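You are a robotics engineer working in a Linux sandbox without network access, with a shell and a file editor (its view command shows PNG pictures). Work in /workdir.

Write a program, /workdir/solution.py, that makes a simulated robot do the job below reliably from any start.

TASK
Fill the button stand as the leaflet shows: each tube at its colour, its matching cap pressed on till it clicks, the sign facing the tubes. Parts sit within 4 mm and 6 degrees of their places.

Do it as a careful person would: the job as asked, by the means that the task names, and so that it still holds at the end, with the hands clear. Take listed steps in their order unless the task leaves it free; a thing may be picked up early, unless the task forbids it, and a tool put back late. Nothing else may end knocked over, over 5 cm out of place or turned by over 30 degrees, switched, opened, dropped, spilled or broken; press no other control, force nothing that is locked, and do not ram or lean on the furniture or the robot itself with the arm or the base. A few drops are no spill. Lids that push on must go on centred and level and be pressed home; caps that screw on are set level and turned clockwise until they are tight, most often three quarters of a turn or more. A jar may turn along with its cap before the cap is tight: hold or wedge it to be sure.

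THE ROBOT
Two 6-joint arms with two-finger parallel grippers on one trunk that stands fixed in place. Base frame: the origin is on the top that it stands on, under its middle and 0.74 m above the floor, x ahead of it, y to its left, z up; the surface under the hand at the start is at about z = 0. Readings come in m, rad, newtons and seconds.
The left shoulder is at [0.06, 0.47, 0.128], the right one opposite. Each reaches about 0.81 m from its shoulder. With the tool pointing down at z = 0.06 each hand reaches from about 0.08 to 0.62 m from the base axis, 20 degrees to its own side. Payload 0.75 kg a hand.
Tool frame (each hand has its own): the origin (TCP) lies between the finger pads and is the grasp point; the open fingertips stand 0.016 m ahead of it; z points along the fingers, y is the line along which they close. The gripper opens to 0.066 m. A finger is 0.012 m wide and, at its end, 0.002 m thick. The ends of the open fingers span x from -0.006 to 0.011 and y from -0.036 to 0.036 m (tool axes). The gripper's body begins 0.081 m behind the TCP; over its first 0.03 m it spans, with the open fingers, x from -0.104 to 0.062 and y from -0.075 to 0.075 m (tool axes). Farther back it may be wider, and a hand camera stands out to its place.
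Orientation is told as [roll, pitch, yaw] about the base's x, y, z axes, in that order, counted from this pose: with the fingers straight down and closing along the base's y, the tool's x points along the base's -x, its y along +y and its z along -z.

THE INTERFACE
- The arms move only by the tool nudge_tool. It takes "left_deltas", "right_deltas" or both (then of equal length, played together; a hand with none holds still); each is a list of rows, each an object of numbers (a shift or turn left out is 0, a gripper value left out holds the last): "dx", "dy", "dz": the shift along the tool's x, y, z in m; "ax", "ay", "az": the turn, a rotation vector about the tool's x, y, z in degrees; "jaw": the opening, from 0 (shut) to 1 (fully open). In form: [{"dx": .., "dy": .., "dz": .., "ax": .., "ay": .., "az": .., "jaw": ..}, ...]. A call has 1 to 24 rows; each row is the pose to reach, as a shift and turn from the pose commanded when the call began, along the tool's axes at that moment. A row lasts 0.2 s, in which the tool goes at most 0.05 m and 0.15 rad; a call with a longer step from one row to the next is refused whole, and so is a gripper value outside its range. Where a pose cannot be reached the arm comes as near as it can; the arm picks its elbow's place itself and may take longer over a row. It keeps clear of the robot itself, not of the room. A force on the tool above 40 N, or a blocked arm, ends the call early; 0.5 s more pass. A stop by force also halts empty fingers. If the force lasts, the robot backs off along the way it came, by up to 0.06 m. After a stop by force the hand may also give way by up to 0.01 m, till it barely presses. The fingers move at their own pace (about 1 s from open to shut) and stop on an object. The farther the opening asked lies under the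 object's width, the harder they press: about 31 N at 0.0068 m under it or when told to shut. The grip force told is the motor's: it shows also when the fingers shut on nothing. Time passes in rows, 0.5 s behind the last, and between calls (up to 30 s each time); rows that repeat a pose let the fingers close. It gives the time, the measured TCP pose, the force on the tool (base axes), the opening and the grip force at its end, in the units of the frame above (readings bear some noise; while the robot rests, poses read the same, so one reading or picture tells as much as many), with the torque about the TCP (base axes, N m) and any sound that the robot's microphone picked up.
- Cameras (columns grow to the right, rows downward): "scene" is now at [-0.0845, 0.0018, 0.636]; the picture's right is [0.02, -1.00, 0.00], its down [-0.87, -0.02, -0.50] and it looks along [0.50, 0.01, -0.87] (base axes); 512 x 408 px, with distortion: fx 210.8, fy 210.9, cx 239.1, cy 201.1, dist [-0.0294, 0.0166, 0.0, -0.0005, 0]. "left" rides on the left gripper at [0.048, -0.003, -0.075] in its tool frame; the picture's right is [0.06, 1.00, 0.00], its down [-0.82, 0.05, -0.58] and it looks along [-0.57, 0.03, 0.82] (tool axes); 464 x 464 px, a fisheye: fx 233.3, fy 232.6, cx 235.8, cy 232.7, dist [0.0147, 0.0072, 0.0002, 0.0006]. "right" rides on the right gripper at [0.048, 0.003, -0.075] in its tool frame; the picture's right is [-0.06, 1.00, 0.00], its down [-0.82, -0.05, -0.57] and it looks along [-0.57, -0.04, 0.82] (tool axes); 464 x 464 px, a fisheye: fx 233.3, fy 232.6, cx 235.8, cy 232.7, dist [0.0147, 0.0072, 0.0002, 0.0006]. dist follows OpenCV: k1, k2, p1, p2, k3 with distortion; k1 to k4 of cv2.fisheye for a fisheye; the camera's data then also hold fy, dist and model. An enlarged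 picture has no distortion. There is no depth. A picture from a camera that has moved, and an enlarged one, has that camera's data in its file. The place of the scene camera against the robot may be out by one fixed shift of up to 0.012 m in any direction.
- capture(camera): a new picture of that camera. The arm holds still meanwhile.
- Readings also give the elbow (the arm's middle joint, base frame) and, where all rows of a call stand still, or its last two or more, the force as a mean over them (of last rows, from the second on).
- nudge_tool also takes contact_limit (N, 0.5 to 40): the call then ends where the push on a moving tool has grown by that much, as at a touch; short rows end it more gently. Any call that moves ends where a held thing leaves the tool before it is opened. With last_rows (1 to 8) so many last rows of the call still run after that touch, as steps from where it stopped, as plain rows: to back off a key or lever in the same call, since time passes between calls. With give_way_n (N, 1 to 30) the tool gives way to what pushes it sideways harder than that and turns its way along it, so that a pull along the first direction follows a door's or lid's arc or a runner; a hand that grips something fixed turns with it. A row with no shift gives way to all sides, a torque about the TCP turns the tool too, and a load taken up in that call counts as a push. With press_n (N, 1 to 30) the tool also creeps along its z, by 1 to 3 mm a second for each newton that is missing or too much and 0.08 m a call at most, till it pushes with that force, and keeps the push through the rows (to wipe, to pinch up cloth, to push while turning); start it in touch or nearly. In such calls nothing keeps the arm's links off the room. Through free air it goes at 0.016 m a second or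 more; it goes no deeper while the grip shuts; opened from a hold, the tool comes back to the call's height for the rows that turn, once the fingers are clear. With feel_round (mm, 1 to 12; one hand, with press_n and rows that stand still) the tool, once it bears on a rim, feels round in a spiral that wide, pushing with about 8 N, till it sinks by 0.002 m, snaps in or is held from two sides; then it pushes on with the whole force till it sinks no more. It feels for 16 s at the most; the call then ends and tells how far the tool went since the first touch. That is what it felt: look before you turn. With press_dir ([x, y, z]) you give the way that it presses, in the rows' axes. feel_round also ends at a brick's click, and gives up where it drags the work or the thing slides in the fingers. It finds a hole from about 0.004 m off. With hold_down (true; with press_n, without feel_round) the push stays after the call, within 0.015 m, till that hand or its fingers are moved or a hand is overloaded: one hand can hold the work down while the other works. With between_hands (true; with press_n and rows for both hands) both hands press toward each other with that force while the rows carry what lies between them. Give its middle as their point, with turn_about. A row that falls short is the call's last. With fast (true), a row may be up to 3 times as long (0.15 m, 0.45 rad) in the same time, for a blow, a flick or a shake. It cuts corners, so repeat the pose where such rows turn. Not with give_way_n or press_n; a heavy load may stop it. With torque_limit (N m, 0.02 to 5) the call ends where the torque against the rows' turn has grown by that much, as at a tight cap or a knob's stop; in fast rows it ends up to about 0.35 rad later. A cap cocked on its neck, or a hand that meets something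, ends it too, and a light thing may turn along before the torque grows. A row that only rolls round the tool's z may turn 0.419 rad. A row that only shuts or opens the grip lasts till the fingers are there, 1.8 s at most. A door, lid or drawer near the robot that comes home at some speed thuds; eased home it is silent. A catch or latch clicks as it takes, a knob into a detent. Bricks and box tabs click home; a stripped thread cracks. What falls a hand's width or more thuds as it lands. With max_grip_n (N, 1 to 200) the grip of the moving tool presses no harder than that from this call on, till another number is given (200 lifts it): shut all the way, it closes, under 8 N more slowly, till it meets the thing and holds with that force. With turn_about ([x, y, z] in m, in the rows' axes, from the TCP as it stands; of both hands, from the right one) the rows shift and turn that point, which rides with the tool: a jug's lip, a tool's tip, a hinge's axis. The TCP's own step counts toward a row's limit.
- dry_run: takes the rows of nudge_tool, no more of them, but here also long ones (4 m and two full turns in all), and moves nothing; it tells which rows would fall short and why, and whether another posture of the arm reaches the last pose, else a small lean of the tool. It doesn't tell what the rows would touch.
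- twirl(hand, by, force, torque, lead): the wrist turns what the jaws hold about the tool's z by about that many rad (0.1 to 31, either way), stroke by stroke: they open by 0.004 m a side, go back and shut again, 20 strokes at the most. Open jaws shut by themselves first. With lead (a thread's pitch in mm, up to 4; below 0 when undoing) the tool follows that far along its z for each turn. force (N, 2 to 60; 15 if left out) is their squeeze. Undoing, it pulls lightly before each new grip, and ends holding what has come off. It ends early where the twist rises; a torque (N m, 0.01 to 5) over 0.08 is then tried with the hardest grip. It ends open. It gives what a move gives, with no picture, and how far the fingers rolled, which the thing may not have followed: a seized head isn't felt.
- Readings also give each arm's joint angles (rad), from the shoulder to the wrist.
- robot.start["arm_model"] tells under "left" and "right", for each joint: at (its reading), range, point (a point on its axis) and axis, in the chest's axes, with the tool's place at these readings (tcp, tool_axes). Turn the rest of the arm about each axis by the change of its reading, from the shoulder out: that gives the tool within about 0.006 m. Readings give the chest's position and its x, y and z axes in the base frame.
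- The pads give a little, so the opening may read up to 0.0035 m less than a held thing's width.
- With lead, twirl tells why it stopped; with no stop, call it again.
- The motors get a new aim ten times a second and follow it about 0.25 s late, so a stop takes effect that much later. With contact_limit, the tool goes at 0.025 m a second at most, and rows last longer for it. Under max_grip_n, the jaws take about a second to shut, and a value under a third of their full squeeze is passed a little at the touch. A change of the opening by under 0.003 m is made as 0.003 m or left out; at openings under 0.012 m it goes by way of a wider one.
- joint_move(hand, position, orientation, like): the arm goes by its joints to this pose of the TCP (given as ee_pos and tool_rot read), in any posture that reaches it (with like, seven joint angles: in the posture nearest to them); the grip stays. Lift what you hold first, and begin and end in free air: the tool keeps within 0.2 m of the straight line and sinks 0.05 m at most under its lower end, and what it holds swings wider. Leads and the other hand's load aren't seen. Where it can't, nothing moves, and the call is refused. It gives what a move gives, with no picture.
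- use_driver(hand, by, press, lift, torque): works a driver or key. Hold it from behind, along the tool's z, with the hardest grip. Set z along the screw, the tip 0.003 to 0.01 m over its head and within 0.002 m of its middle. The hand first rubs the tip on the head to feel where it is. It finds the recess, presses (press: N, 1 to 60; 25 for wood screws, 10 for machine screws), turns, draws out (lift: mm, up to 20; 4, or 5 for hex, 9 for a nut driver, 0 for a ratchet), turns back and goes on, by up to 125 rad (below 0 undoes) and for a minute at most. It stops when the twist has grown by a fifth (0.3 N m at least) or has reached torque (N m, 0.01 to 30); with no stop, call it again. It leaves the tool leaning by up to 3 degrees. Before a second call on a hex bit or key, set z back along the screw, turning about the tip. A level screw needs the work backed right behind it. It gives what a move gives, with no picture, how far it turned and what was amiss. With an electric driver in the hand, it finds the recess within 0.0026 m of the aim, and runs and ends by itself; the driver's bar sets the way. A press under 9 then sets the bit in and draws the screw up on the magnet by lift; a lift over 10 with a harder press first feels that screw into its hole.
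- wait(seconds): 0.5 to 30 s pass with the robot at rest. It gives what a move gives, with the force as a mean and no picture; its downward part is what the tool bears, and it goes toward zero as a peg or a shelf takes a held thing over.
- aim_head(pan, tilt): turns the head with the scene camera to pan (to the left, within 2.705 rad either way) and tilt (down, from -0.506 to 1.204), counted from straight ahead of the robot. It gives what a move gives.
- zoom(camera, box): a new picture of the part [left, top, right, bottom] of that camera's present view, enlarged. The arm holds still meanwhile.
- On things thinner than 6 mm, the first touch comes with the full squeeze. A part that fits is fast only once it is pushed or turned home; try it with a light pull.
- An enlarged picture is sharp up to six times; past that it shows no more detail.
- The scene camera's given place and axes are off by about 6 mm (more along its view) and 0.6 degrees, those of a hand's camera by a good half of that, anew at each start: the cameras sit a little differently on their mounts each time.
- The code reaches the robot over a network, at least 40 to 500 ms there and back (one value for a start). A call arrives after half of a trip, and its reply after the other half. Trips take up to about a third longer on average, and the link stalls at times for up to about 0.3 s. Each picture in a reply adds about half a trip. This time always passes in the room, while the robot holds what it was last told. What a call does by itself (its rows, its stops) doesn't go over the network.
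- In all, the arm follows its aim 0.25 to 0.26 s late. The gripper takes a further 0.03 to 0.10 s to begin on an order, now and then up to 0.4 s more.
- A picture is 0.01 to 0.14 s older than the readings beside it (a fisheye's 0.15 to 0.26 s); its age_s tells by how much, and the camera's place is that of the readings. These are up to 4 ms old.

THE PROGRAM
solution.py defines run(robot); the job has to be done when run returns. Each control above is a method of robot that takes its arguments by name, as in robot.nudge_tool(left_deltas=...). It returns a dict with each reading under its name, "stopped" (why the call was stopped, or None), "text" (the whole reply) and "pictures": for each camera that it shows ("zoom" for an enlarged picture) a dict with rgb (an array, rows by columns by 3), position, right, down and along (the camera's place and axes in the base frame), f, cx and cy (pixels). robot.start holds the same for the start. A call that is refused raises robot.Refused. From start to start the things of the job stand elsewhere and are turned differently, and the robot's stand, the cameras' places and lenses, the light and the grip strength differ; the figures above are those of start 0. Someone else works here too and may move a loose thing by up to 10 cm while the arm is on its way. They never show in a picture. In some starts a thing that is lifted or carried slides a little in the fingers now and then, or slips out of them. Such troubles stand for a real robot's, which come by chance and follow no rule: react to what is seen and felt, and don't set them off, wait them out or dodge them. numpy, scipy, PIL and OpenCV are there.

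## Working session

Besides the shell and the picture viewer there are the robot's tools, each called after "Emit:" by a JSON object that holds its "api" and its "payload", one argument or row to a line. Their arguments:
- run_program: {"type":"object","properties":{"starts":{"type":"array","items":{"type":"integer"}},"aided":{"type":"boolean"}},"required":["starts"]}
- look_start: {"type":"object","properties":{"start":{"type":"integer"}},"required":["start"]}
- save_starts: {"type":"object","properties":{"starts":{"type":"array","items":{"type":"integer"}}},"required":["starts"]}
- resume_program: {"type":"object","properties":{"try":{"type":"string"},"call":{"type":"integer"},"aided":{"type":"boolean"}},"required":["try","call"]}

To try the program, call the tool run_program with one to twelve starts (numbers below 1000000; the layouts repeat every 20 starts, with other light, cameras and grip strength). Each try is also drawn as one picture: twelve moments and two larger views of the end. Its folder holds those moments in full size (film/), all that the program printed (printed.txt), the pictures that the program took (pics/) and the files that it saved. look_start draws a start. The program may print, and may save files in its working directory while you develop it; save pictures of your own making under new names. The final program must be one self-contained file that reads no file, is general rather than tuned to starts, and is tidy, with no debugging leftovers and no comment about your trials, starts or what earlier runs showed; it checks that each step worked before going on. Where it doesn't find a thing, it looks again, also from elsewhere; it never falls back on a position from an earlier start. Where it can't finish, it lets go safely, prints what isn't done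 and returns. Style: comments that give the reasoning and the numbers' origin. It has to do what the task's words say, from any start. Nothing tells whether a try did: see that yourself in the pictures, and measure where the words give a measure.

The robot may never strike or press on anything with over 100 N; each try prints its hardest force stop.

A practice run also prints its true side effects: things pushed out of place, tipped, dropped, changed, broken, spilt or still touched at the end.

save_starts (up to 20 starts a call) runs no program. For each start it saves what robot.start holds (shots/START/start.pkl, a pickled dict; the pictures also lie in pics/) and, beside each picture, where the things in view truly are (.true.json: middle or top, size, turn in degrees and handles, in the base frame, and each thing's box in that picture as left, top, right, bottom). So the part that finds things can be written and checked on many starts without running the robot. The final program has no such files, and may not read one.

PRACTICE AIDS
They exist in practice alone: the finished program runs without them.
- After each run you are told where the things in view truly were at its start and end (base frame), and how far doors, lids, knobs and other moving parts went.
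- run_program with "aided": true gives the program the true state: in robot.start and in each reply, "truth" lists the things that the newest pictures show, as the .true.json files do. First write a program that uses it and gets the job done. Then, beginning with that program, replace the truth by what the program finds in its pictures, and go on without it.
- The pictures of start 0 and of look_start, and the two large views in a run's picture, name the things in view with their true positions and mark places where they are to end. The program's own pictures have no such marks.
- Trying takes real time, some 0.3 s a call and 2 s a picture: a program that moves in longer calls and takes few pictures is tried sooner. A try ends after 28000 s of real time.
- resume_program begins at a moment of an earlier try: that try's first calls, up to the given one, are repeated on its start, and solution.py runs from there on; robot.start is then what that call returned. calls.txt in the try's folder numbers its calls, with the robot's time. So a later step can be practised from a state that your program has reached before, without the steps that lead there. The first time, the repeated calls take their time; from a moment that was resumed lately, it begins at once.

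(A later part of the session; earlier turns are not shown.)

```bash
cd /workdir; cat src/p3_things.py src/p4_arm.py
```

```text
# ---------------------------------------------------------------- the things (all sizes measured in the pictures)

DOWN = np.diag([-1.0, 1.0, -1.0])
PAD = 0.004 * X  # the middle of a fingertip lies this far off the TCP


def attitude(heading, tilt):
    """Tool axes with the fingers down, leaning out by tilt toward heading, and closing across that heading."""
    return turn(Z, heading) @ turn(Y, -tilt) @ DOWN


def pinch(point, heading, tilt, depth):
    """A thing's pose in the tool frame when its point lies between the pads, that far behind the fingertips."""
    return inv(pose(point, attitude(heading, tilt)) @ pose((depth - 0.016) * Z - PAD))


def box_skin(low, high, spacing):
    axes = [np.linspace(a, b, int(np.ceil((b - a) / spacing)) + 1) for a, b in zip(low, high)]
    points = np.stack(np.meshgrid(*axes), -1).reshape(-1, 3)
    return points[np.any(np.isclose(points, low) | np.isclose(points, high), axis=1)]


class Solid:
    """A box, or a cylinder about z, that stands on the origin of T and reaches by half along x and y."""

    def __init__(self, T, half, height, is_round=False):
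        self.T, self.is_round = T @ pose(height / 2 * Z), is_round
        self.half = np.r_[half, height / 2]

    def distance(self, points):
        q = np.abs(apply(inv(self.T), points))
        if self.is_round:
            q[..., 0], q[..., 1] = np.hypot(q[..., 0], q[..., 1]), 0
        q -= self.half
        return length(np.maximum(q, 0)) + np.minimum(q.max(-1), 0)


class Thing:
    """T is its pose in the base frame. merit(pic, T) tells roughly how well a picture shows it at the poses T
    of the camera's frame, and edges(eye) what an exact fit goes by."""

    T = None
    pivot = np.zeros(3)
    least_hits, least_share = 40, 0

    def align(self, pictures, T, cov, about=None, other_starts=(), share=0):
        """The pose near T at which the pictures show it, or None. T is uncertain by cov in the frame about, which
        is a level one at the thing's pivot unless it is given. At least that share of its edges has to be found."""
        if about is None:
            about = upright(T @ pose(self.pivot), apply(T, self.pivot)[2])
        views = [(pic, self.edges, lambda x, eye=inv(pic.T): eye @ nudged(T, x, about)) for pic in pictures]
        fit = best_fit(views, cov, lambda x: sum(self.merit(pic, place(x)) for pic, _, place in views), 0.55, other_starts)
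        shown = all(self.shows(pic, place(fit.x)) for pic, _, place in views)
        if not shown or fit.hits < self.least_hits or fit.share < max(share, self.least_share):
            return None
        return nudged(T, fit.x, about)

    def shows(self, pic, T):
        return True


class Stand(Thing):
    """Its frame lies in the middle of its top, x along the row of holes, y toward the slot."""

    name, least_hits, least_share = "stand", 50, 0.42
    HALF, HEIGHT = np.array([0.125, 0.055]), 0.040
    HOLES, HOLE_RADIUS, HOLE_DEPTH = np.array([[x, -0.012, 0] for x in (-0.087, -0.029, 0.029, 0.087)]), 0.018, 0.026
    MARKS, MARK_HALF = HOLES * X - 0.043 * Y, (0.017 * X, 0.007 * Y)
    SLOT, SLOT_HALF = 0.0385 * Y, (0.0708 * X, 0.0032 * Y)
    SURROUND = box_skin([-0.14, -0.07, 0], [0.14, 0.07, 0], 1)

    def __init__(self):
        self.colours = None  # of the marks, along x
        self.filled = {}  # for each colour that has its tube: how high the top button stands over the hole

    def hole(self, colour):
        return self.HOLES[self.colours.index(colour)]

    def in_sight(self, points, eye):
        """Which points of the top aren't hidden from the eye by the tubes."""
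        way, free = eye - points, np.ones(len(points), bool)
        for colour, height in self.filled.items():
            to_hole = (self.hole(colour) - points)[:, :2]
            along = np.clip(np.sum(to_hole * way[:, :2], 1) / np.sum(way[:, :2] ** 2, 1), 0, height / max(eye[2], height))
            free &= length(along[:, None] * way[:, :2] - to_hole) > Cap.RADIUS + 0.001
        return free

    def solids(self):
        return [Solid(raised(self.T, -self.HEIGHT), self.HALF, self.HEIGHT)]

    def edges(self, eye):
        edges, wood = Edges(), label_set(WOOD, SHADE)
        for hole, mark, colour in zip(self.HOLES, self.MARKS, self.colours):
            edges.arc(hole, self.HOLE_RADIUS, radial(around(32)), -LUMA, label_set(HOLLOW, SHADE, WOOD), wood)
            edges.rectangle(mark, *self.MARK_HALF, 0.003, TINT[colour] - TINT[WOOD], label_set(colour), wood)
        edges.rectangle(self.SLOT, *self.SLOT_HALF, 0.004, -LUMA, label_set(HOLLOW, SHADE, BLACK), wood)
        a, b = self.HALF[0] * X, self.HALF[1] * Y
        for out, along in ((a, b), (-a, b), (b, a), (-b, a)):
            if (eye - out) @ unit(out) < -0.005:  # the far edges stand against the table, the near ones against a dim side
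                edges.line(out - along, out + along, unit(out), 0.005, X - Z, wood, label_set(GREY))
            elif (eye - out) @ unit(out) > 0.1 * eye[2]:
                edges.line(out - along, out + along, unit(out), 0.005, LUMA, wood, label_set(WOOD, SHADE, HOLLOW))
        edges.keep(self.in_sight(edges.arrays()[0], eye))
        return edges

    def merit(self, pic, T):
        cross = np.array([[0, 0, 0], X, -X, Y, -Y])
        wood = [[x, y, 0] for x in np.linspace(-0.116, 0.116, 9) for y in (0.018, 0.05)]
        wood += [[x, y, 0] for x in np.linspace(-0.116, 0.116, 5) for y in (-0.012, -0.046)]
        beyond = [[x, y, 0] for x in np.linspace(-0.11, 0.11, 5) for y in (-0.066, 0.066)]
        beyond += [[x, y, 0] for x in (-0.137, 0.137) for y in (-0.04, 0, 0.04)]
        merit = pic.score(T, wood, {WOOD: 1, SHADE: 0.2, GREY: -1.5}) + pic.score(T, beyond, {WOOD: -0.7})
        merit += pic.score(T, self.SLOT + np.linspace(-0.06, 0.06, 5)[:, None] * X, {HOLLOW: 0.5, SHADE: 0.5, GREY: -0.5})
        for hole, mark, colour in zip(self.HOLES, self.MARKS, self.colours or [None] * 4):
            gains = dict.fromkeys(range(4) if colour is None else [colour], 2)
            if colour in self.filled:
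                merit += pic.score(T, hole + self.filled[colour] * Z + 0.009 * cross, gains)
                merit += pic.score(T, mark + cross * [0.012, 0.004, 0], {colour: 1})
            else:
                merit += pic.score(T, hole + 0.011 * cross, {HOLLOW: 1, SHADE: 1, WOOD: -0.3, GREY: -0.5})
                merit += pic.score(T, mark + cross * [0.012, 0.004, 0], {**gains, GREY: -0.5})
        return merit


class Leaflet(Thing):
    """Only an obstacle: a white board that leans back. Its frame lies in the middle of its foot, y to the back."""

    name, least_merit = "leaflet", 18
    HALF, SLANT = 0.21, pose(axes=turn(X, np.radians(-28)))

    def solids(self):
        return [Solid(self.T @ self.SLANT @ pose(0.03 * Y), (self.HALF, 0.03), 0.30),
                Solid(self.T @ pose(0.13 * Y), (self.HALF, 0.065), 0.12)]

    def merit(self, pic, T):
        def border(by):
            return ([[x, 0, -by] for x in np.linspace(-0.2, 0.2, 24)]
                    + [[side * (self.HALF + by), 0, z] for side in (-1, 1) for z in np.linspace(0.01, 0.28, 14)])

        return sum(pic.whiter(T @ self.SLANT, border(-by), border(2 * by)) for by in (0.005, 0.012)) / 2


class Part(Thing):
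    """A thing to be put in. WIDTH lies between the fingers, which open by GAPE more to take it. The hand looks
    at it from RISE above the grip. It goes SEAT deep into its place, which is first seen from ENTRY above.
    In the fingers it may pivot by about SWAY degrees; a cap is too light and flat for that."""

    done, SWAY = False, 1.5

    @property
    def least_opening(self):
        return min(0.7 * self.WIDTH, self.WIDTH - 0.0035)


class RoundPart(Part):
    """A tube or a cap. Its frame lies in the middle of its underside, and a coloured button shows on top.

    One that has fallen lies on its side, with its x axis straight down, or upside down.
    """

    BUTTON, GAPE = 0.0125, 0.022
    clicked = True  # a tube needs no click
    turns = turns_at(0, around(24))

    def __init__(self, colour):
        self.colour, self.name = colour, f"{COLOURS[colour]} {type(self).__name__.lower()}"
        self.pivot = self.TOP * Z
        lying = turns_at(self.RADIUS, around(12)) @ pose(axes=turn(Y, np.pi / 2)) @ pose(-self.HEIGHT / 2 * Z)
        upturned = pose(self.HEIGHT * Z, turn(Y, np.pi))[None]
        self.rests = [pose()[None], lying, upturned][:self.RESTS]  # the ways it can rest on the table, by their tumbles

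    def solids(self):
        return [Solid(self.T, (self.RADIUS, self.RADIUS), self.HEIGHT, True)]

    def skin(self):
        return np.concatenate([self.RADIUS * radial(around(10)) + z * Z for z in np.arange(0, self.HEIGHT, 0.018)])

    def middle(self, T):
        return apply(T, self.HEIGHT / 2 * Z)

    def doubt(self, T, mm, height):
        return doubts([mm, mm, height], [0.5, 0.5, 1.5 * mm * (tumbles(T) == 1)])

    def grips(self, T):
        """Poses in the tool frame for taking it at T, and their costs.

        For an upright one, a tilted hand reaches farther but sees the top less well. A fallen one is best taken so
        that the hand can tip it back by a quarter turn, and set it down so without touching the table.
        """
        if not tumbles(T):
            tilts = np.radians([4, 11, 18, 24, 29])
            return np.array([pinch(self.GRIP * Z, 0, tilt, self.DEPTH) for tilt in tilts]), 6 * (tilts - 0.15) ** 2
        grips = np.array([pinch(z * Z, 0, tilt, 0.7 * self.DEPTH) for z in self.FALLEN_GRIPS for tilt in around(72)])
        tools = self.rests[tumbles(T) - 1][0] @ self.turns @ inv(grips)[:, None]
        return grips, np.minimum(table_costs(tools).min(1), 4) + 10 * np.repeat(self.GRIP - np.array(self.FALLEN_GRIPS), 72)

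    def is_handy(self, held):
        """Whether the hand's camera sees the top and the way down, as it does with the grips for an upright one."""
        return -0.1 < np.arctan2(-held[0, 2], -held[2, 2]) < 0.65

    def ring(self, pic, T, radius, gains):
        return pic.score(T, self.TOP * Z + radius * radial(around(12)), gains)

    def button_merit(self, pic, T):
        return sum(self.ring(pic, T, radius, {self.colour: gain})
                   for radius, gain in ((0.006, 0.5), (0.0105, 0.5), (0.015, -0.4), (0.02, -0.2)))

    def white_ring(self, pic, T):
        out = radial(around(12))
        return pic.whiter(T, 0.016 * out + (self.TOP - 0.003) * Z, 0.026 * out + (self.TOP - 0.003) * Z)

    def end_merit(self, pic, T):
        """Which end is which: the button shows if the top is toward the camera, and never near the underside."""
        facing = np.clip(4 * unit(inv(T)[..., :3, 3] - self.HEIGHT / 2 * Z)[..., 2], -1, 1)
        top, *bottom = (pic.total(pic.vivid[self.colour], T, z * Z + 0.006 * radial(around(12)))
                        for z in (self.TOP, -0.013, -0.005, 0.003))
        return facing * np.where(facing > 0, top - 5, np.max(bottom, 0)) / 2

    def shows(self, pic, T):
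        """In the hand's shadow a green button is as dark as the sign's board, and a cap no paler than the table."""
        if tumbles(pic.T @ T):
            return isinstance(self, Cap) or self.merit(pic, T[None])[0] > 0.6 * self.least_merit
        return self.ring(pic, T, 0.008, {self.colour: 1, BOARD: self.colour == GREEN}) >= 4


class Tube(RoundPart):
    RADIUS, BORE, HEIGHT, TOP = 0.016, 0.015, 0.090, 0.0855
    WIDTH, GRIP, DEPTH, RISE, SEAT, ENTRY = 0.032, 0.070, 0.014, 0.052, Stand.HOLE_DEPTH, 0.108
    RESTS, FALLEN_GRIPS, FALLEN_SHARE = 2, (0.069, 0.048), 0.33
    least_merit, sure_merit = 12, 14

    def edges(self, eye):
        edges, out, colour = Edges(), radial(around(48)), label_set(self.colour)
        edges.cylinder(eye, self.RADIUS, 0, self.HEIGHT, OUTLINE, ~label_set(HOLLOW, BLACK))
        if eye[2] > self.HEIGHT:
            # The rim is paler than what shows through the mouth, most of all in the channel that the colour lacks.
            edges.arc(self.HEIGHT * Z, self.BORE, out, -np.eye(3)[TINT[self.colour].argmin()])
            # The top button may lie a millimetre off the axis, so only a few points of its far edge count.
            far = out[::3][out[::3] @ unit(eye * [1, 1, 0]) < -0.2]
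            edges.arc(self.TOP * Z, self.BUTTON, far, TINT[self.colour] - 1, colour, ~colour)
        return edges

    def clues(self, pic):
        return pic.pastel[self.colour] > 0.5

    def merit(self, pic, T):
        """The stack of buttons makes the clear tube busy with edges, against plain table or wood."""
        if tumbles(pic.T @ T[0]):
            return self.lying_merit(pic, T)
        edges = Edges()
        edges.cylinder(inv(T[0])[:3, 3], self.RADIUS, 0, self.HEIGHT, OUTLINE)
        points, _, outward = edges.arrays()[:3]
        return self.button_merit(pic, T) + sum(gain * pic.total(pic.busy, T, points + offset * unit(outward), 0.3)
                                               for offset, gain in ((-0.004, 0.1), (-0.0005, 0.2), (0.0015, -0.2), (0.004, -0.1)))

    def lying_merit(self, pic, T):
        """A pastel band, with none beside it and beyond its ends."""
        band = [[0, y, z] for y in (-0.009, 0, 0.009) for z in np.linspace(0.004, 0.083, 9)]
        beside = [[0, y, z] for y in (-0.026, -0.018, 0.018, 0.026) for z in np.linspace(0.004, 0.083, 5)]
        beside += [[0, y, z] for y in (-0.006, 0.006) for z in (-0.016, -0.008, 0.095, 0.103)]
        pastel = pic.pastel[self.colour]
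        return pic.total(pastel, T, band) - pic.total(pastel, T, beside) + self.end_merit(pic, T)

    def far_merit(self, pic, T):
        """From afar an upright tube is a button without a white ring, with a pastel stack under it."""
        return (self.button_merit(pic, T) - 0.5 * self.white_ring(pic, T)
                + pic.total(pic.pastel[self.colour], T, np.linspace(0.012, 0.047, 8)[:, None] * Z))


class Cap(RoundPart):
    RADIUS, BORE, BODY, HEIGHT, TOP = 0.019, 0.0162, 0.016, 0.0194, 0.0194
    WIDTH, GRIP, DEPTH, RISE, SEAT, ENTRY = 0.038, 0.0105, 0.007, 0.04, 0.014, 0.065
    RESTS, FALLEN_GRIPS, FALLEN_SHARE = 3, (0.0095,), 0.55
    SWAY, least_hits, least_merit, sure_merit, clicked = 0.3, 25, 13, 17, False

    def edges(self, eye):
        edges, colour = Edges(), label_set(self.colour)
        edges.cylinder(eye, self.RADIUS, 0, self.BODY, OUTLINE)
        if eye[2] > self.BODY:
            edges.cylinder(eye, self.BUTTON, self.BODY, self.TOP, TINT[self.colour] - 1.3, colour, ~colour)
        if eye[2] < 0:
            edges.arc(0 * Z, self.BORE, radial(around(48)), -LUMA)
        return edges

    def clues(self, pic):
        """Where a fallen one may be: within its radius of something white."""
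        return cv2.distanceTransform(np.uint8(pic.pale < 1.15), cv2.DIST_L2, 3) < self.RADIUS * pic.f[0] / pic.T[2, 3]

    def merit(self, pic, T):
        return (self.button_merit, self.lying_merit, self.upturned_merit)[tumbles(pic.T @ T[0])](pic, T)

    def lying_merit(self, pic, T):
< truncated lines 294-352 >
...s."""
        edges, wood, middle = Edges(), label_set(WOOD, SHADE, HOLLOW), self.HEIGHT / 2 * Z
        a, b, thick = self.HALF * X, self.HEIGHT / 2 * Z, self.WIDTH / 2 * Y
        facing = np.sign(eye[1]) if abs(eye[1]) > 0.012 else 0
        if facing < 0:
            edges.rectangle(middle - thick, a, b, 0.004, -LUMA, label_set(BOARD), ~label_set(BOARD, BLACK))
        for out, along in ((a, b), (-a, b), (b, a), (-b, a)):
            ends, shown = middle + out + np.array([-along, along]), (eye - middle - out) @ out > 0
            step = TINT[WOOD] - 0.75 if out is b and shown else 0.6 * TINT[WOOD] - 1  # the top is well lit, the rest dim
            if not shown:
                if facing > 0:
                    edges.line(*(ends + thick), unit(out), 0.004, step, wood)
                continue
            for side in {-1, 1} - {facing}:
                edges.line(*(ends + side * thick), side * Y, 0.003, step, wood)
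            for end, way in zip(ends, (-along, along)):
                if (eye - end) @ way < 0:
                    edges.line(end - thick, end + thick, unit(way), 0.0008, OUTLINE, wood)
                elif out is b:
                    edges.line(end - thick, end + thick, unit(way), 0.0008, LUMA, wood, wood)
        return edges

    def merit(self, pic, T):
        """Seen edge on, it is a wooden strip, whose top is better lit than its end."""
        near = np.sign(inv(T[0])[0, 3]) * X
        corner, wood = self.HALF * near + self.HEIGHT * Z, {WOOD: 1, SHADE: 1, HOLLOW: 1}
        steps = np.linspace(0.002, 0.138, 18)[:, None]
        strip = np.concatenate([corner - steps * near, corner - 1.14 * steps * Z])
        merit = pic.score(T, strip, wood) - 0.25 * sum(pic.score(T, strip + y * Y, wood) for y in (-0.008, -0.004, 0.004, 0.008))
        steps = np.array([[0.001], [0.002], [0.004], [0.007], [0.011]])
        return merit + pic.paler(T, corner - steps * near, corner - steps * Z) + self.far_merit(pic, T)

# ---------------------------------------------------------------- the arms

# Link lengths, the upper arm's offset angle and the joints' ranges, from robot.start["arm_model"]. The wrist is
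# kept bent one way only, clear of the straight pose in which its two roll joints line up.
UPPER, FORE, HAND, BEND = 0.306, 0.300, 0.1997, 0.1974
LOWEST = np.array([-2.9, -1.7, 0.1, -2.9, 0.15, -2.95])
HIGHEST = np.array([2.9, 1.17, 3.0, 2.9, 2.12, 2.95])
REACH = 0.594  # from shoulder to wrist, a little short of the straight arm
FLANGE = turn(Y, np.pi / 2)
OPEN = 0.066


class Setback(Exception):
    """A step didn't work; the job looks at the table again and goes on from what it finds."""


def forward(shoulder, q):
    """The tool's pose at the joint angles q, and each joint's place and axis."""
    R = turn(Z, q[0])
    elbow = shoulder + UPPER * R @ turn(Y, q[1] + BEND) @ Z
    joints = [(shoulder, Z), (shoulder, R @ Y), (elbow, R @ Y)]
    R = R @ turn(Y, q[1] + q[2] - np.pi / 2)
    wrist = elbow + FORE * R @ X
    for axis, angle in zip((X, Y, X), q[3:]):
        joints.append((wrist, R @ axis))
        R = R @ turn(axis, angle)
    return pose(wrist + HAND * R @ X, R @ FLANGE), joints


def wrist_of(T):
    return T[..., :3, 3] - HAND * T[..., :3, 2]


def backward(shoulder, T):
    """The joint angles for the tool's pose, with the elbow up."""
    w = wrist_of(T) - shoulder
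    d = np.clip(length(w), 0.05, UPPER + FORE - 1e-5)
    rise = np.arctan2(w[..., 2], length(w[..., :2]))
    lift = np.pi / 2 - rise - np.arccos((UPPER**2 + d * d - FORE**2) / (2 * UPPER * d)) - BEND
    slope = np.arccos((FORE**2 + d * d - UPPER**2) / (2 * FORE * d)) - rise
    M = turn(Y, -slope) @ turn(Z, -bearing(w)) @ T[..., :3, :3] @ FLANGE.T
    return np.stack([bearing(w), lift, slope + np.pi / 2 - lift, np.arctan2(M[..., 1, 0], -M[..., 2, 0]),
                     np.arccos(np.clip(M[..., 0, 0], -1, 1)), np.arctan2(M[..., 0, 1], M[..., 0, 2])], -1)


def finger_edges(eye=None):
    """The outline of the fully open fingertips as the hand's camera sees it, in the tool frame."""
    edges, looks = Edges(), (-LUMA, label_set(BLACK), ~label_set(BLACK, BOARD))
    for side in (-1, 1):
        near, far = np.array([0.0093, 0.0336 * side, 0.016]), np.array([-0.0011, 0.0336 * side, 0.016])
        edges.line(near, far, Z, 0.001, *looks)
        edges.line(far, far + [-0.0043, 0, -0.025], -X, 0.001, *looks)
        edges.line(near, near + [0.0043, 0.0135 * side, -0.025], X, 0.001, *looks)
    return edges


class Link:
    """The robot's controls, and the newest readings of any reply."""

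    def __init__(self, robot):
        self.robot, self.state, self.clicks = robot, dict(robot.start), 0

    def call(self, name, **arguments):
        try:
            reply = getattr(self.robot, name)(**arguments)
        except self.robot.Refused as why:
            raise Setback(f"{name} was refused: {why}") from None
        self.state.update(reply)
        self.clicks += "snap" in reply["text"]
        return reply

    def capture(self, camera):
        return Picture(self.call("capture", camera=camera)["pictures"][camera])

    def zoom(self, camera, whole, points):
        """An enlarged picture of that part of the picture whole in which the points lie."""
        uv = np.clip(whole.project(points), 0, whole.size - 1)
        centre, half = (uv.max(0) + uv.min(0)) / 2, np.maximum(np.ptp(uv, axis=0) / 2, whole.size / 12)
        box = np.r_[np.maximum(centre - half, 0), np.minimum(centre + half, whole.size - 1)]
        pic = Picture(self.call("zoom", camera=camera, box=box.astype(int).tolist())["pictures"]["zoom"], whole.white)
        pic.T = whole.T
        return pic


class Arm:
    """One arm, with a running estimate of where its hand truly is.

    The readings are out by millimetres and degrees. A Kalman filter explains that by six joint offsets, a shift of
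    the whole arm against the scene camera's frame, and a small rest that holds only near where it was seen.
    """

    LOCAL = doubts([1.5] * 3, [0.4] * 3)

    def __init__(self, link, name):
        self.link, self.name = link, name
        start = link.robot.start
        self.shoulder = np.add(start["chest position"], start["arm_model"][name]["point"][1])
        self.bias = np.zeros(14)
        self.cov = np.diag(np.r_[np.array([0.015] * 3 + [0.04] * 3 + [0.008] * 2) ** 2, np.diag(self.LOCAL)])
        self.view = Picture(start["pictures"][name])  # the camera's newest whole picture
        self.mount = inv(self.reading) @ self.view.T
        self.calibrated = False
        self.mishaps = []  # tool poses at which a step failed: another try had better differ
        self.load = self.held = None  # the thing in the fingers, and its pose in the tool frame

    def value(self, key):
        return np.array(self.link.state[f"{self.name}_{key}"])

    @property
    def reading(self):
        return pose(self.value("ee_pos"), Rotation.from_euler("xyz", self.value("tool_rot")).as_matrix() @ DOWN)

    @property
    def tool(self):
        return self.true(self.reading)

    def true(self, reading):
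        q = backward(self.shoulder, reading)
        bend = inv(forward(self.shoulder, q)[0]) @ forward(self.shoulder, q + self.bias[:6])[0]
        return pose([*self.bias[6:8], 0]) @ reading @ bend @ twist(self.bias[8:])

    def to_read(self, T):
        """The reading at which the hand is truly at T, or as near as it gets without locking the elbow."""
        reading = T
        for _ in range(3):
            reading = reading @ inv(self.true(reading)) @ T
            w = wrist_of(reading) - self.shoulder
            reading = pose(unit(w) * min(0, REACH + 0.005 - length(w))) @ reading
        return reading

    def slack(self, T):
        """How far within its reach the arm has the poses T, in metres; 0.1 rad of a joint counts as 0.01 m."""
        shoulder = self.shoulder + [*self.bias[6:8], 0]
        q = backward(shoulder, T)
        return np.minimum(REACH - length(wrist_of(T) - shoulder), 0.1 * np.minimum(q - LOWEST, HIGHEST - q).min(-1))

    # ------------------------------------------------ seeing

    def look(self):
        self.view = self.link.capture(self.name)
        self.view.T = self.tool @ self.mount
        return self.view

    def zoom(self, points):
        self.view.T = self.tool @ self.mount  # an idle arm creeps a little while the other one works
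        return self.link.zoom(self.name, self.view, points)

    def find_fingers(self, pic):
        """Corrects the camera's place on the hand by where it sees the open fingertips."""
        points, _, outward = finger_edges().arrays()[:3]

        def place(x):
            return inv(self.mount) @ twist(x)

        def merit(x):
            return sum(pic.score(place(x), points + 0.002 * side * outward, {BLACK: -0.3 * side}) for side in (-1, 1))

        cov = doubts([3] * 3, [0.3] * 3)
        fit = Fit([(pic, finger_edges, place)], cov, search(merit, cov), (4, 3, 2))
        if fit.share > 0.7:
            self.mount = inv(twist(fit.x)) @ self.mount
            pic.T = self.tool @ self.mount
        return fit.share > 0.7

    def find_itself(self, pic, stand, needed=True):
        """Corrects the estimate of the hand's pose by where its camera sees the stand."""
        T, joints = forward(self.shoulder, backward(self.shoulder, self.reading) + self.bias[:6])
        R, seen = T[:3, :3], inv(self.tool) @ stand.T
        by_joint = np.array([np.r_[np.cross(axis, T[:3, 3] - point) @ R, axis @ R] for point, axis in joints]).T
        H = np.hstack([by_joint, np.vstack([R.T[:, :2], np.zeros((3, 2))]), np.eye(6)])

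        def place(x):
            return inv(twist(x) @ self.mount) @ seen

        for leeway in (0, 3):  # the second time, allowing that the stand has been nudged
            cov = self.cov.copy()
            cov[8:, 8:] += leeway**2 * self.LOCAL
            doubt = H @ cov @ H.T
            fit = best_fit([(pic, stand.edges, place)], doubt, lambda x: stand.merit(pic, place(x)), 0.7)
            if fit.hits >= stand.least_hits and fit.share > 0.3:
                gain = cov @ H.T @ inv(doubt)
                self.bias, self.cov = self.bias + gain @ fit.x, cov - gain @ (doubt - fit.cov) @ gain.T
                pic.T = self.tool @ self.mount
                return True
        if needed:
            raise Setback(f"the {self.name} hand doesn't see the stand where it was")
        return False

    def square_load(self):
        """The jaws centre what they close on, and turn it into the plane of the pads."""
        grip, up = self.load.GRIP * Z, unit(self.held[:3, 2] * [1, 0, 1])
        across = Y * (np.sign(self.held[1, 1]) if isinstance(self.load, Sign) else 1)
        self.held = pose(apply(self.held, grip) * [1, 0, 1], np.array([np.cross(across, up), across, up]).T) @ pose(-grip)

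    # ------------------------------------------------ moving

    def send(self, readings, jaw=None, **options):
        """Runs rows through the readings. They count from where the hand stands, not from its last command,
        so every move also makes good what the soft joints fell short by before."""
        first = base = self.reading
        for k in range(0, len(readings), 24):
            rows = []
            for T in readings[k:k + 24]:
                v = untwist(inv(base) @ T) * np.repeat([1, 180 / np.pi], 3)
                rows.append(dict(zip(("dx", "dy", "dz", "ax", "ay", "az"), v.tolist())))
                if jaw is not None:
                    rows[-1]["jaw"] = float(np.clip(jaw / OPEN, 0, 1))
            reply, base = self.link.call("nudge_tool", **{f"{self.name}_deltas": rows}, **options), T
            if reply["stopped"]:
                break
        way = untwist(inv(first) @ self.reading)
        keep = np.exp(-(length(way[:3]) + 0.2 * length(way[3:])) / 0.15)
        fade = np.r_[np.ones(8), np.full(6, keep)]
        self.bias, self.cov = self.bias * fade, self.cov * np.outer(fade, fade)
        self.cov[8:, 8:] += (1 - keep**2) * self.LOCAL
        if self.load is not None and self.value("opening") < self.load.least_opening:
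            lost, self.load = self.load, None
            raise Setback(f"the {lost.name} left the fingers")
        if reply["stopped"] and "contact_limit" not in options:
            raise Setback(f"the {self.name} arm was stopped: {reply['stopped']}")
        return reply

    def move(self, *poses, step=0.025, **options):
        """Goes through the true poses on straight lines, by at most step (m) a row, easing in and out."""
        knots = [self.reading] + [self.to_read(T) for T in poses]
        ways = [untwist(inv(A) @ B) for A, B in zip(knots, knots[1:])]
        marks = np.cumsum([0] + [max(length(w[:3]) / step, length(w[3:]) / min(0.12, 6 * step), 1e-6) for w in ways])
        n = int(np.ceil(marks[-1])) + (2 if marks[-1] > 2 else 0)
        pace = np.minimum(1, (0.5 + np.minimum(np.arange(n), np.arange(n)[::-1])) / 1.5)
        readings = []
        for s in np.cumsum(pace) / pace.sum() * marks[-1]:
            k = min(np.searchsorted(marks, s), len(ways)) - 1
            readings.append(knots[k] @ twist(ways[k] * (s - marks[k]) / (marks[k + 1] - marks[k])))
        return self.send(readings, **options)

    def jaws(self, width):
        return self.send([self.reading], width)

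    def rise(self, height):
        """Goes straight up. The joints' friction turns round on the way, so a first move may fall well short."""
        goal = raised(self.tool, height)
        for _ in range(3):
            self.move(goal, step=0.008)
            if (goal - self.tool)[2, 3] < 0.004:
                break

    def settle(self, T, point, tolerance):
        """Brings the point of the tool frame to where the pose T has it, within the tolerance seen from above.

        Friction leaves each joint short on the side it came from. So the hand always ends by the same small loop,
        from above and from one side; the lag is then the same each time, and the next loop makes it good.
        """
        side = np.cross(Z, unit((T[:3, 3] - self.shoulder) * [1, 1, 0]))
        for _ in range(4):
            self.move(pose(0.012 * Z + 0.008 * side) @ T, raised(T, 0.010), T, step=0.005)
            if length((apply(self.tool, point) - apply(T, point))[:2]) < tolerance:
                break

    def lower(self, depth, force, step=0.003, short=np.inf):
        """Goes straight down by depth, or till it bears on something with that force.

        Joint friction can also end such a move, so it goes on for as long as the hand still sinks. It also goes on
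        where it has fallen short by more than short.
        """
        goal = self.tool[2, 3] - depth
        for _ in range(5):
            before = self.tool
            reply = self.move(raised(before, goal - before[2, 3]), step=step, contact_limit=force)
            if before[2, 3] - self.tool[2, 3] < 0.0015 or not (reply["stopped"] or self.tool[2, 3] - goal > short):
                break
```

```bash
cd /workdir; sed -n 285,360p src/p3_things.py; cat src/p5_plan.py src/p6_table.py
```

```text
    def clues(self, pic):
        """Where a fallen one may be: within its radius of something white."""
        return cv2.distanceTransform(np.uint8(pic.pale < 1.15), cv2.DIST_L2, 3) < self.RADIUS * pic.f[0] / pic.T[2, 3]

    def merit(self, pic, T):
        return (self.button_merit, self.lying_merit, self.upturned_merit)[tumbles(pic.T @ T[0])](pic, T)

    def lying_merit(self, pic, T):
        """The top of its wall is a well lit strip, paler than its ends and the table."""
        arc = self.RADIUS * radial(np.pi + np.linspace(-0.9, 0.9, 7))
        strip = sum(pic.paler(T, arc + inside * Z, arc + outside * Z, 0.8)
                    for inside, outside in ((0.002, -0.003), (0.005, -0.008), (0.014, 0.019), (0.011, 0.024)))
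        return 0.55 * strip + self.end_merit(pic, T)

    def upturned_merit(self, pic, T):
        """Its rim is a pale ring, with no colour in it."""
        out = radial(around(20))
        rim = np.minimum(*(pic.paler(T, 0.0176 * out, radius * out, 0.8) for radius in (0.0135, 0.023)))
        return rim + pic.score(T, 0.006 * out, dict.fromkeys((RED, YELLOW, GREEN, BLUE, HOLLOW, BLACK, BOARD), -0.5))

    def far_merit(self, pic, T):
        return self.button_merit(pic, T) + 0.5 * self.white_ring(pic, T)


class Sign(Part):
    """A dark green board with wooden edges. Its frame lies in the middle of its lower edge; the print faces -y."""

    name, least_merit = "sign", 20
    HALF, HEIGHT, IN_HOLDER = 0.070, 0.160, 0.005
    WIDTH, GRIP, GAPE, RISE, SEAT, ENTRY = 0.004, 0.142, 0.03, 0.045, 0.026, 0.05
    SURROUND = box_skin([-0.085, -0.015, -0.02], [0.085, 0.015, 0.175], 1)
    turns, pivot = pose()[None], 0.1 * Z

    def solids(self):
        return [Solid(self.T, (self.HALF, self.WIDTH / 2), self.HEIGHT)]

    def skin(self):
        return box_skin([-self.HALF, -0.002, 0], [self.HALF, 0.002, self.HEIGHT], 0.018)

    def doubt(self, T, mm, height):
        return doubts([mm, mm, height], [0.5, 0.5, 2])

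    def grips(self, T):
        """Poses in the tool frame, and their costs. The hand takes the top edge, best near the middle, where the
        board's weight doesn't twist it in the pads. It may lean along the board to reach farther."""
        grips, costs = [], []
        for heading in (0, np.pi):
            for tilt in np.radians(np.arange(-10, 71, 10)):
                for x in np.linspace(-0.056, 0.056, 9):
                    held = pinch(x * radial(heading) + self.GRIP * Z, heading, tilt, 0.009)
                    gap = Solid(held, (self.HALF, 0.08), self.HEIGHT).distance(BODY).min()
                    if gap > 0.012:
                        grips.append(held)
                        costs.append(300 * x**2 + 0.3 * tilt**2 + strain(gap, 0.025))
        return np.array(grips), np.array(costs)

    def far_merit(self, pic, T):
        """Its face's colour along its lower half and up its sides, clear of the lettering, and not round it."""
        xs, zs = np.linspace(-0.064, 0.064, 7), np.linspace(0.034, 0.153, 7)
        board = [[x, 0, z] for x in xs for z in zs if z < 0.08 or z > 0.15 or abs(x) > 0.06]
        beyond = [[x, 0, z] for x in (-0.077, 0.077) for z in zs] + [[x, 0, z] for x in xs for z in (0.168, -0.008)]
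        front, back = (pic.score(T, board, gains) - pic.score(T, beyond, gains)
                       for gains in ({BOARD: 1}, {SHADE: 1, HOLLOW: 1, WOOD: 0.6}))
        return np.where(inv(T)[..., 1, 3] < 0, front, back)

    def edges(self, eye):
        """The outline of its wooden sides that are toward the eye, and of its green face if that is."""
        edges, wood, middle = Edges(), label_set(WOOD, SHADE, HOLLOW), self.HEIGHT / 2 * Z
        a, b, thick = self.HALF * X, self.HEIGHT / 2 * Z, self.WIDTH / 2 * Y
        facing = np.sign(eye[1]) if abs(eye[1]) > 0.012 else 0
        if facing < 0:
            edges.rectangle(middle - thick, a, b, 0.004, -LUMA, label_set(BOARD), ~label_set(BOARD, BLACK))
        for out, along in ((a, b), (-a, b), (b, a), (-b, a)):
            ends, shown = middle + out + np.array([-along, along]), (eye - middle - out) @ out > 0
            step = TINT[WOOD] - 0.75 if out is b and shown else 0.6 * TINT[WOOD] - 1  # the top is well lit, the rest dim

# ---------------------------------------------------------------- choosing grips and ways

TABLE = Solid(pose(-0.1 * Z), (2, 2), 0.1)
MAST = [Solid(pose(), (0.055, 0.055), 0.04, True), Solid(pose(-0.01 * X), (0.04, 0.04), 0.7, True)]
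# The gripper's body as the robot's data give it, its camera, and the wrist behind it.
BODY = np.concatenate([box_skin([-0.104, -0.075, -0.111], [0.062, 0.075, -0.081], 0.03),
                       box_skin([0.035, -0.02, -0.09], [0.064, 0.02, -0.062], 0.02),
                       box_skin([-0.06, -0.05, -0.23], [0.045, 0.05, -0.14], 0.05)])


def finger_skin(opening):
    """Points on the fingers: wedges that grow by 0.54 mm in thickness and 0.34 mm in width per mm from the tip."""
    return np.array([[PAD[0] + x * (0.006 + 0.17 * back), side * (opening / 2 + y * min(0.002 + 0.54 * back, 0.042)),
                      0.016 - back]
                     for back in (0, 0.01, 0.02, 0.032, 0.045, 0.06, 0.078)
                     for x in (-1, 0, 1) for y in (0, 1) for side in (-1, 1)])


def hand_skin(opening):
    return np.concatenate([finger_skin(opening), BODY])


def hand_solids(T):
    """The fingers, the gripper's body and the wrist of a hand at the tool pose T."""
    return [Solid(T @ pose([x, 0, z]), half, height) for x, z, half, height in (
        (0.004, -0.02, (0.012, 0.035), 0.036), (0.004, -0.081, (0.019, 0.06), 0.061), (0.05, -0.09, (0.015, 0.02), 0.028),
        (-0.021, -0.111, (0.083, 0.075), 0.03), (-0.008, -0.26, (0.053, 0.05), 0.15))]


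def clearance(T, skin, solids):
    """The least distance from the points of the skin, in each of the frames T, to the solids (0.1 m at most)."""
    points, least = apply(T, skin), np.full(len(T), 0.1)
    size = length(skin).max()
    for solid in solids:
        near = solid.distance(T[:, :3, 3]) < size + 0.05
        if near.any():
            least[near] = np.minimum(least[near], solid.distance(points[near]).min(-1))
    return least


def strain(margin, ample):
    """A cost that is zero for an ample margin, one for none, and infinite below that."""
    return np.where(margin < 0, np.inf, np.maximum(0, 1 - margin / ample) ** 2)


def table_costs(tools):
    """The hand works with its jaws level, and its body over the table."""
    lowest = (tools[..., 2, :3] @ BODY.T).min(-1) + tools[..., 2, 3]
    return np.where(np.abs(tools[..., 2, 1]) < 0.13, strain(lowest - 0.005, 0.025), np.inf)


def stance_costs(arm, tools, rise, opening, solids, give):
    """How ill the arm can stand at each of the tool poses, and rise straight up from there by that much."""
    costs = table_costs(tools) + strain(np.minimum(arm.slack(tools), arm.slack(raised(tools, rise))) + give, 0.05)
    able = np.isfinite(costs)
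    if able.any():
        skin, T = hand_skin(opening), tools[able]
        gap = np.min([clearance(raised(T, h), skin, solids) for h in (0, rise / 2, rise)], 0)
        roll = backward(arm.shoulder, T)[:, [3, 5]]
        costs[able] += 2 * strain(gap - 0.003 + give, 0.015) + 0.03 * np.sum(roll**2, 1)
        for M in arm.mishaps:
            apart = length((T - M)[:, :2, 3]) / 0.03 + np.linalg.norm((T - M)[:, :3, :3], axis=(1, 2)) / 0.5
            costs[able] += np.exp(-apart**2)
    return costs


def best_stances(arm, thing, T, grips, rise, opening, solids, give=0):
    """For each grip, the cost and the tool pose of the best turn in which the arm has the thing at T."""
    tools = T @ thing.turns @ inv(grips)[:, None]
    costs = stance_costs(arm, tools.reshape(-1, 4, 4), rise, opening, solids, give).reshape(tools.shape[:2])
    return costs.min(1), tools[np.arange(len(grips)), costs.argmin(1)]


def chart(arm, T):
    """A tool pose as the wrist's bearing, distance and height from the shoulder, and the tool's heading and tilt.

    Straight lines in these terms stay within reach, and keep a held thing upright.
    """
    w, heading = wrist_of(T) - arm.shoulder, bearing(T[:3, 1]) - np.pi / 2
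    return np.array([bearing(w), length(w[:2]), w[2], wrap(heading - bearing(w)),
                     np.arctan2(T[:3, 2] @ radial(heading), -T[2, 2])])


def unchart(arm, c):
    R = attitude(c[:, 0] + c[:, 3], c[:, 4])
    return pose(arm.shoulder + c[:, 1:2] * radial(c[:, 0]) + c[:, 2:3] * Z + HAND * R[..., 2], R)


def find_way(arm, goal, skin, solids, margin=0.025):
    """Tool poses that lead to the goal: the shortest of many ways over two corners that keeps the margin.

    Toward its ends, which may lie closer to things than that, the margin tapers off.
    """
    ends, scale = np.array([chart(arm, arm.tool), chart(arm, goal)]), np.array([0.45, 1, 1, 0.1, 0.2])
    rng = np.random.default_rng(0)
    n = 400
    detours = rng.uniform([-0.35, -0.2, 0, -1.2, -0.3], [0.35, 0.08, 0.22, 1.2, 0.1], (n, 2, 5))
    detours *= rng.random((n, 2, 5)) < [0.35, 0.55, 0.9, 0.15, 0.1]
    detours[:n // 8, :, [0, 3, 4]] = detours[0] = 0
    corners = np.concatenate([np.tile(ends[:1], (n, 1, 1)), ends + detours, np.tile(ends[1:], (n, 1, 1))], 1)
    legs = length(np.diff(corners, axis=1) * scale) + 1e-6
    end_tools = unchart(arm, ends)
    end_gaps, end_slack = clearance(end_tools, skin, solids) - 0.003, min(0, arm.slack(end_tools).min() - 0.001)
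    best, best_spare = None, -0.012
    for k in np.argsort(legs.sum(1)):
        marks = np.r_[0, np.cumsum(legs[k])]
        s = np.linspace(0, marks[-1], int(marks[-1] / 0.015) + 2)
        tools = unchart(arm, np.stack([np.interp(s, marks, c) for c in corners[k].T], 1))
        if arm.slack(tools).min() < end_slack:
            continue
        need = np.minimum(margin, np.minimum(end_gaps[0] + 0.15 * s, end_gaps[1] + 0.15 * s[::-1]))
        spare = (clearance(tools, skin, solids) - need).min()
        if spare > best_spare:
            best, best_spare = [*tools[1:-1], goal], spare
        if spare >= 0:
            break
    if best is None:
        raise Setback(f"the {arm.name} arm has no free way")
    return best


# ---------------------------------------------------------------- what lies where

# Places all over the part of the table that the hands reach, in random order.
PLACES = np.random.default_rng(0).permutation(np.mgrid[-0.05:0.7:0.003, -0.55:0.55:0.003, 0:1].reshape(3, -1).T)


def places_near(point, radius):
    return PLACES[length((PLACES - point)[:, :2]) < radius]


def refine(pic, merit, T, cov):
    """The merit of the best pose near T, and that pose; cov holds in a level frame."""
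    about = upright(T, T[2, 3])

    def merits(x):
        return merit(pic, inv(pic.T) @ nudged(T, x, about))

    x = search(merits, cov, 5, 150)
    return merits(x[None])[0], nudged(T, x, about)


def best_match(pic, merit, mask, seen_at, frames, cov, places=PLACES, tries=300):
    """Tries a thing in each of the frames at those places over which, at the height seen_at, the mask is set."""
    places = places[pic.look_up(mask, pic.project(places + seen_at * Z), False)][:tries]
    if not len(places):
        return -np.inf, None
    T = (pose(places)[:, None] @ frames).reshape(-1, 4, 4)
    return best_of(refine(pic, merit, T[k], cov) for k in np.argsort(-merit(pic, inv(pic.T) @ T))[:4])


def best_of(finds):
    return max(finds, key=lambda find: find[0])


class Table:
    """The things of the job and the obstacles, as the pictures last showed them."""

    def __init__(self, link):
        self.link, self.stand, self.leaflet, self.sign = link, Stand(), Leaflet(), Sign()
        self.tubes, self.caps = [Tube(c) for c in range(4)], [Cap(c) for c in range(4)]
        self.parts = [*self.tubes, *self.caps, self.sign]
        self.holder, self.correction, self.whole = [], None, None

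    def solids(self, *without):
        things = [thing for thing in (self.stand, self.leaflet, *self.parts) if thing not in without]
        return MAST + self.holder + [solid for thing in things if thing.T is not None for solid in thing.solids()]

    def place(self, part):
        """The pose in which the part is to end."""
        stand = self.stand
        if part is self.sign:
            return stand.T @ pose(stand.SLOT - part.SEAT * Z)
        foot = stand.hole(part.colour) - stand.HOLE_DEPTH * Z
        return stand.T @ pose(foot + (Tube.HEIGHT - Cap.SEAT) * Z if isinstance(part, Cap) else foot)

    def is_near_place(self, part):
        return length((part.T - self.place(part))[:3, 3]) < 0.012

    def survey(self, in_hand):
        """Finds everything with the scene camera. A part that doesn't show is left without a pose."""
        self.whole = whole = self.link.capture("scene")
        if self.correction is None:
            self.find_stand(whole)
        whole.T = self.correction @ whole.T
        self.follow_stand(whole)
        foot = (whole.pale[:-3] > 1.1) & (whole.pale[:-3] > whole.pale[3:] + 0.12)
        merit, T = best_match(whole, self.leaflet.merit, foot, 0, turns_at(0, np.radians(np.arange(-130, -45, 3))),
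                              doubts([25, 6, 0], [0, 0, 2]), PLACES[np.abs(PLACES[:, 1]) < 0.4])
        if merit > self.leaflet.least_merit:
            self.leaflet.T = T
        pictures = [self.link.zoom("scene", whole, box_skin([0.05, y, 0], [0.58, y + 0.5, 0.05], 1))
                    for y in (-0.04, -0.46)]
        for part in self.parts:
            if part in in_hand:
                part.T = None
            elif not part.done:
                self.spot(part, pictures)
        sign = self.sign
        if sign.T is not None and not sign.done:
            self.orient_sign(self.link.zoom("scene", whole, apply(sign.T, sign.SURROUND)))

    def rough_stand(self, whole):
        """The stand's rough pose, from a search of the whole table, and an enlarged picture of it."""
        stand = self.stand
        _, T = best_match(whole, stand.merit, whole.labels == WOOD, stand.HEIGHT, turns_at(stand.HEIGHT, around(48)),
                          doubts([6, 6, 0], [0, 0, 3]))
        if T is None:
            raise Setback("the stand doesn't show")
        return T, self.link.zoom("scene", whole, apply(T, stand.SURROUND))

    def find_stand(self, whole):
        """The stand lies level and its size is known, so the first sight of it also corrects the camera's pose."""
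        stand = self.stand
        T, close = self.rough_stand(whole)
        _, T = refine(close, stand.merit, T, doubts([3, 3, 8], [0, 0, 1.5]))
        marks = close.label_at(close.project(apply(T, stand.MARKS))).tolist()
        if sorted(marks) != [RED, YELLOW, GREEN, BLUE]:
            raise Setback("the stand's colour marks don't show")
        stand.colours = marks
        seen = stand.align([close], T, doubts([5, 5, 8], [0.6, 0.6, 2]))
        if seen is None:
            raise Setback("the stand doesn't show")
        stand.T = upright(seen, stand.HEIGHT)
        self.correction = stand.T @ inv(seen)

    def follow_stand(self, whole):
        """Looks for the stand where it was, else anywhere; what is in it has moved along."""
        stand, cov = self.stand, doubts([4, 4, 0.5], [0, 0, 2])
        seen = stand.align([self.link.zoom("scene", whole, apply(stand.T, stand.SURROUND))], stand.T, cov)
        if seen is None:
            T, close = self.rough_stand(whole)
            seen = stand.align([close], T, cov)
        if seen is None:
            raise Setback("the stand doesn't show")
        T = upright(seen, stand.HEIGHT)
        for part in self.parts:
            if part.done:
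                part.T = T @ inv(stand.T) @ part.T
        stand.T = T

    def levels(self, places):
        """Sorts places into those on the open table and those on the stand, each with its height."""
        on_stand = np.all(np.abs(apply(inv(self.stand.T), places)[:, :2]) < self.stand.HALF + 0.005, -1)
        on_table = ~on_stand
        if self.leaflet.T is not None:
            x, y, _ = apply(inv(self.leaflet.T), places).T
            on_table &= (np.abs(x) > self.leaflet.HALF + 0.03) | (y < -0.01)
        return (0, places[on_table]), (self.stand.HEIGHT, places[on_stand])

    def spot(self, part, pictures, places=PLACES):
        """Seeks a part in the pictures: in its place, else upright at one of the places, else fallen."""
        cov = doubts([3, 3, 3], [1, 3, 0]) if part is self.sign else doubts([3, 3, 0], [0, 0, 0])
        merit, T = best_of(refine(pic, part.far_merit, self.place(part), cov) for pic in pictures)
        if merit < part.least_merit or length((T - self.place(part))[:2, 3]) > 0.008:
            spot_upright = self.spot_sign if part is self.sign else self.spot_round
            merit, T = best_of(spot_upright(part, pic, places) for pic in pictures)
            if part is not self.sign and merit < part.sure_merit:
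                merit, T = best_of([(merit, T), *(find for pic in pictures for find in self.spot_fallen(part, pic, places))])
        part.T = T if merit >= part.least_merit else None

    def spot_sign(self, sign, pic, places):
        return best_of(best_match(pic, sign.far_merit, np.isin(pic.labels, face), 0.095, turns_at(sign.IN_HOLDER, around(36)),
                                  doubts([10, 10, 0], [0, 0, 6]), self.levels(places)[0][1])
                       for face in ([BOARD], [SHADE, HOLLOW]))

    def spot_round(self, part, pic, places):
        return best_of(best_match(pic, part.far_merit, pic.labels == part.colour, level + part.TOP, pose(level * Z)[None],
                                  doubts([3, 3, 0], [0, 0, 0]), some) for level, some in self.levels(places))

    def spot_fallen(self, part, pic, places):
        """The best finds for each way and level that the part may have fallen to, clear of the other things.

        Its colour tells less now, so its outline has to show too.
        """
        for level, free in self.levels(places):
            for solid in self.solids(part):
                free = free[solid.distance(free + (level + 0.015) * Z) > 0.007]
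            for rest in part.rests[1:]:
                merit, T = best_match(pic, part.merit, part.clues(pic), level + 0.018, raised(rest, level),
                                      part.doubt(rest[0], 3, 1), free, 1000)
                if T is not None and tumbles(T) == 1:
                    ways = nudged(T, np.outer(around(2), np.eye(6)[5]), pose(part.middle(T)))
                    merit, T = best_of(refine(pic, part.merit, way, part.doubt(T, mm, 1)) for way in ways for mm in (3, 10))
                if merit >= part.least_merit and part.align([pic], T, part.doubt(T, 3, 2.5), share=part.FALLEN_SHARE) is not None:
                    yield merit, T

    def orient_sign(self, pic):
        sign = self.sign
        seen = sign.align([pic], sign.T, doubts([6, 10, 3], [1, 0.5, 4]))
        if self.is_near_place(sign):
            sign.T = sign.T if seen is None else seen
        else:
            sign.T = upright(sign.T if seen is None else seen, sign.IN_HOLDER)
            self.holder = [Solid(upright(sign.T, 0), (0.08, 0.03), 0.03)]
```

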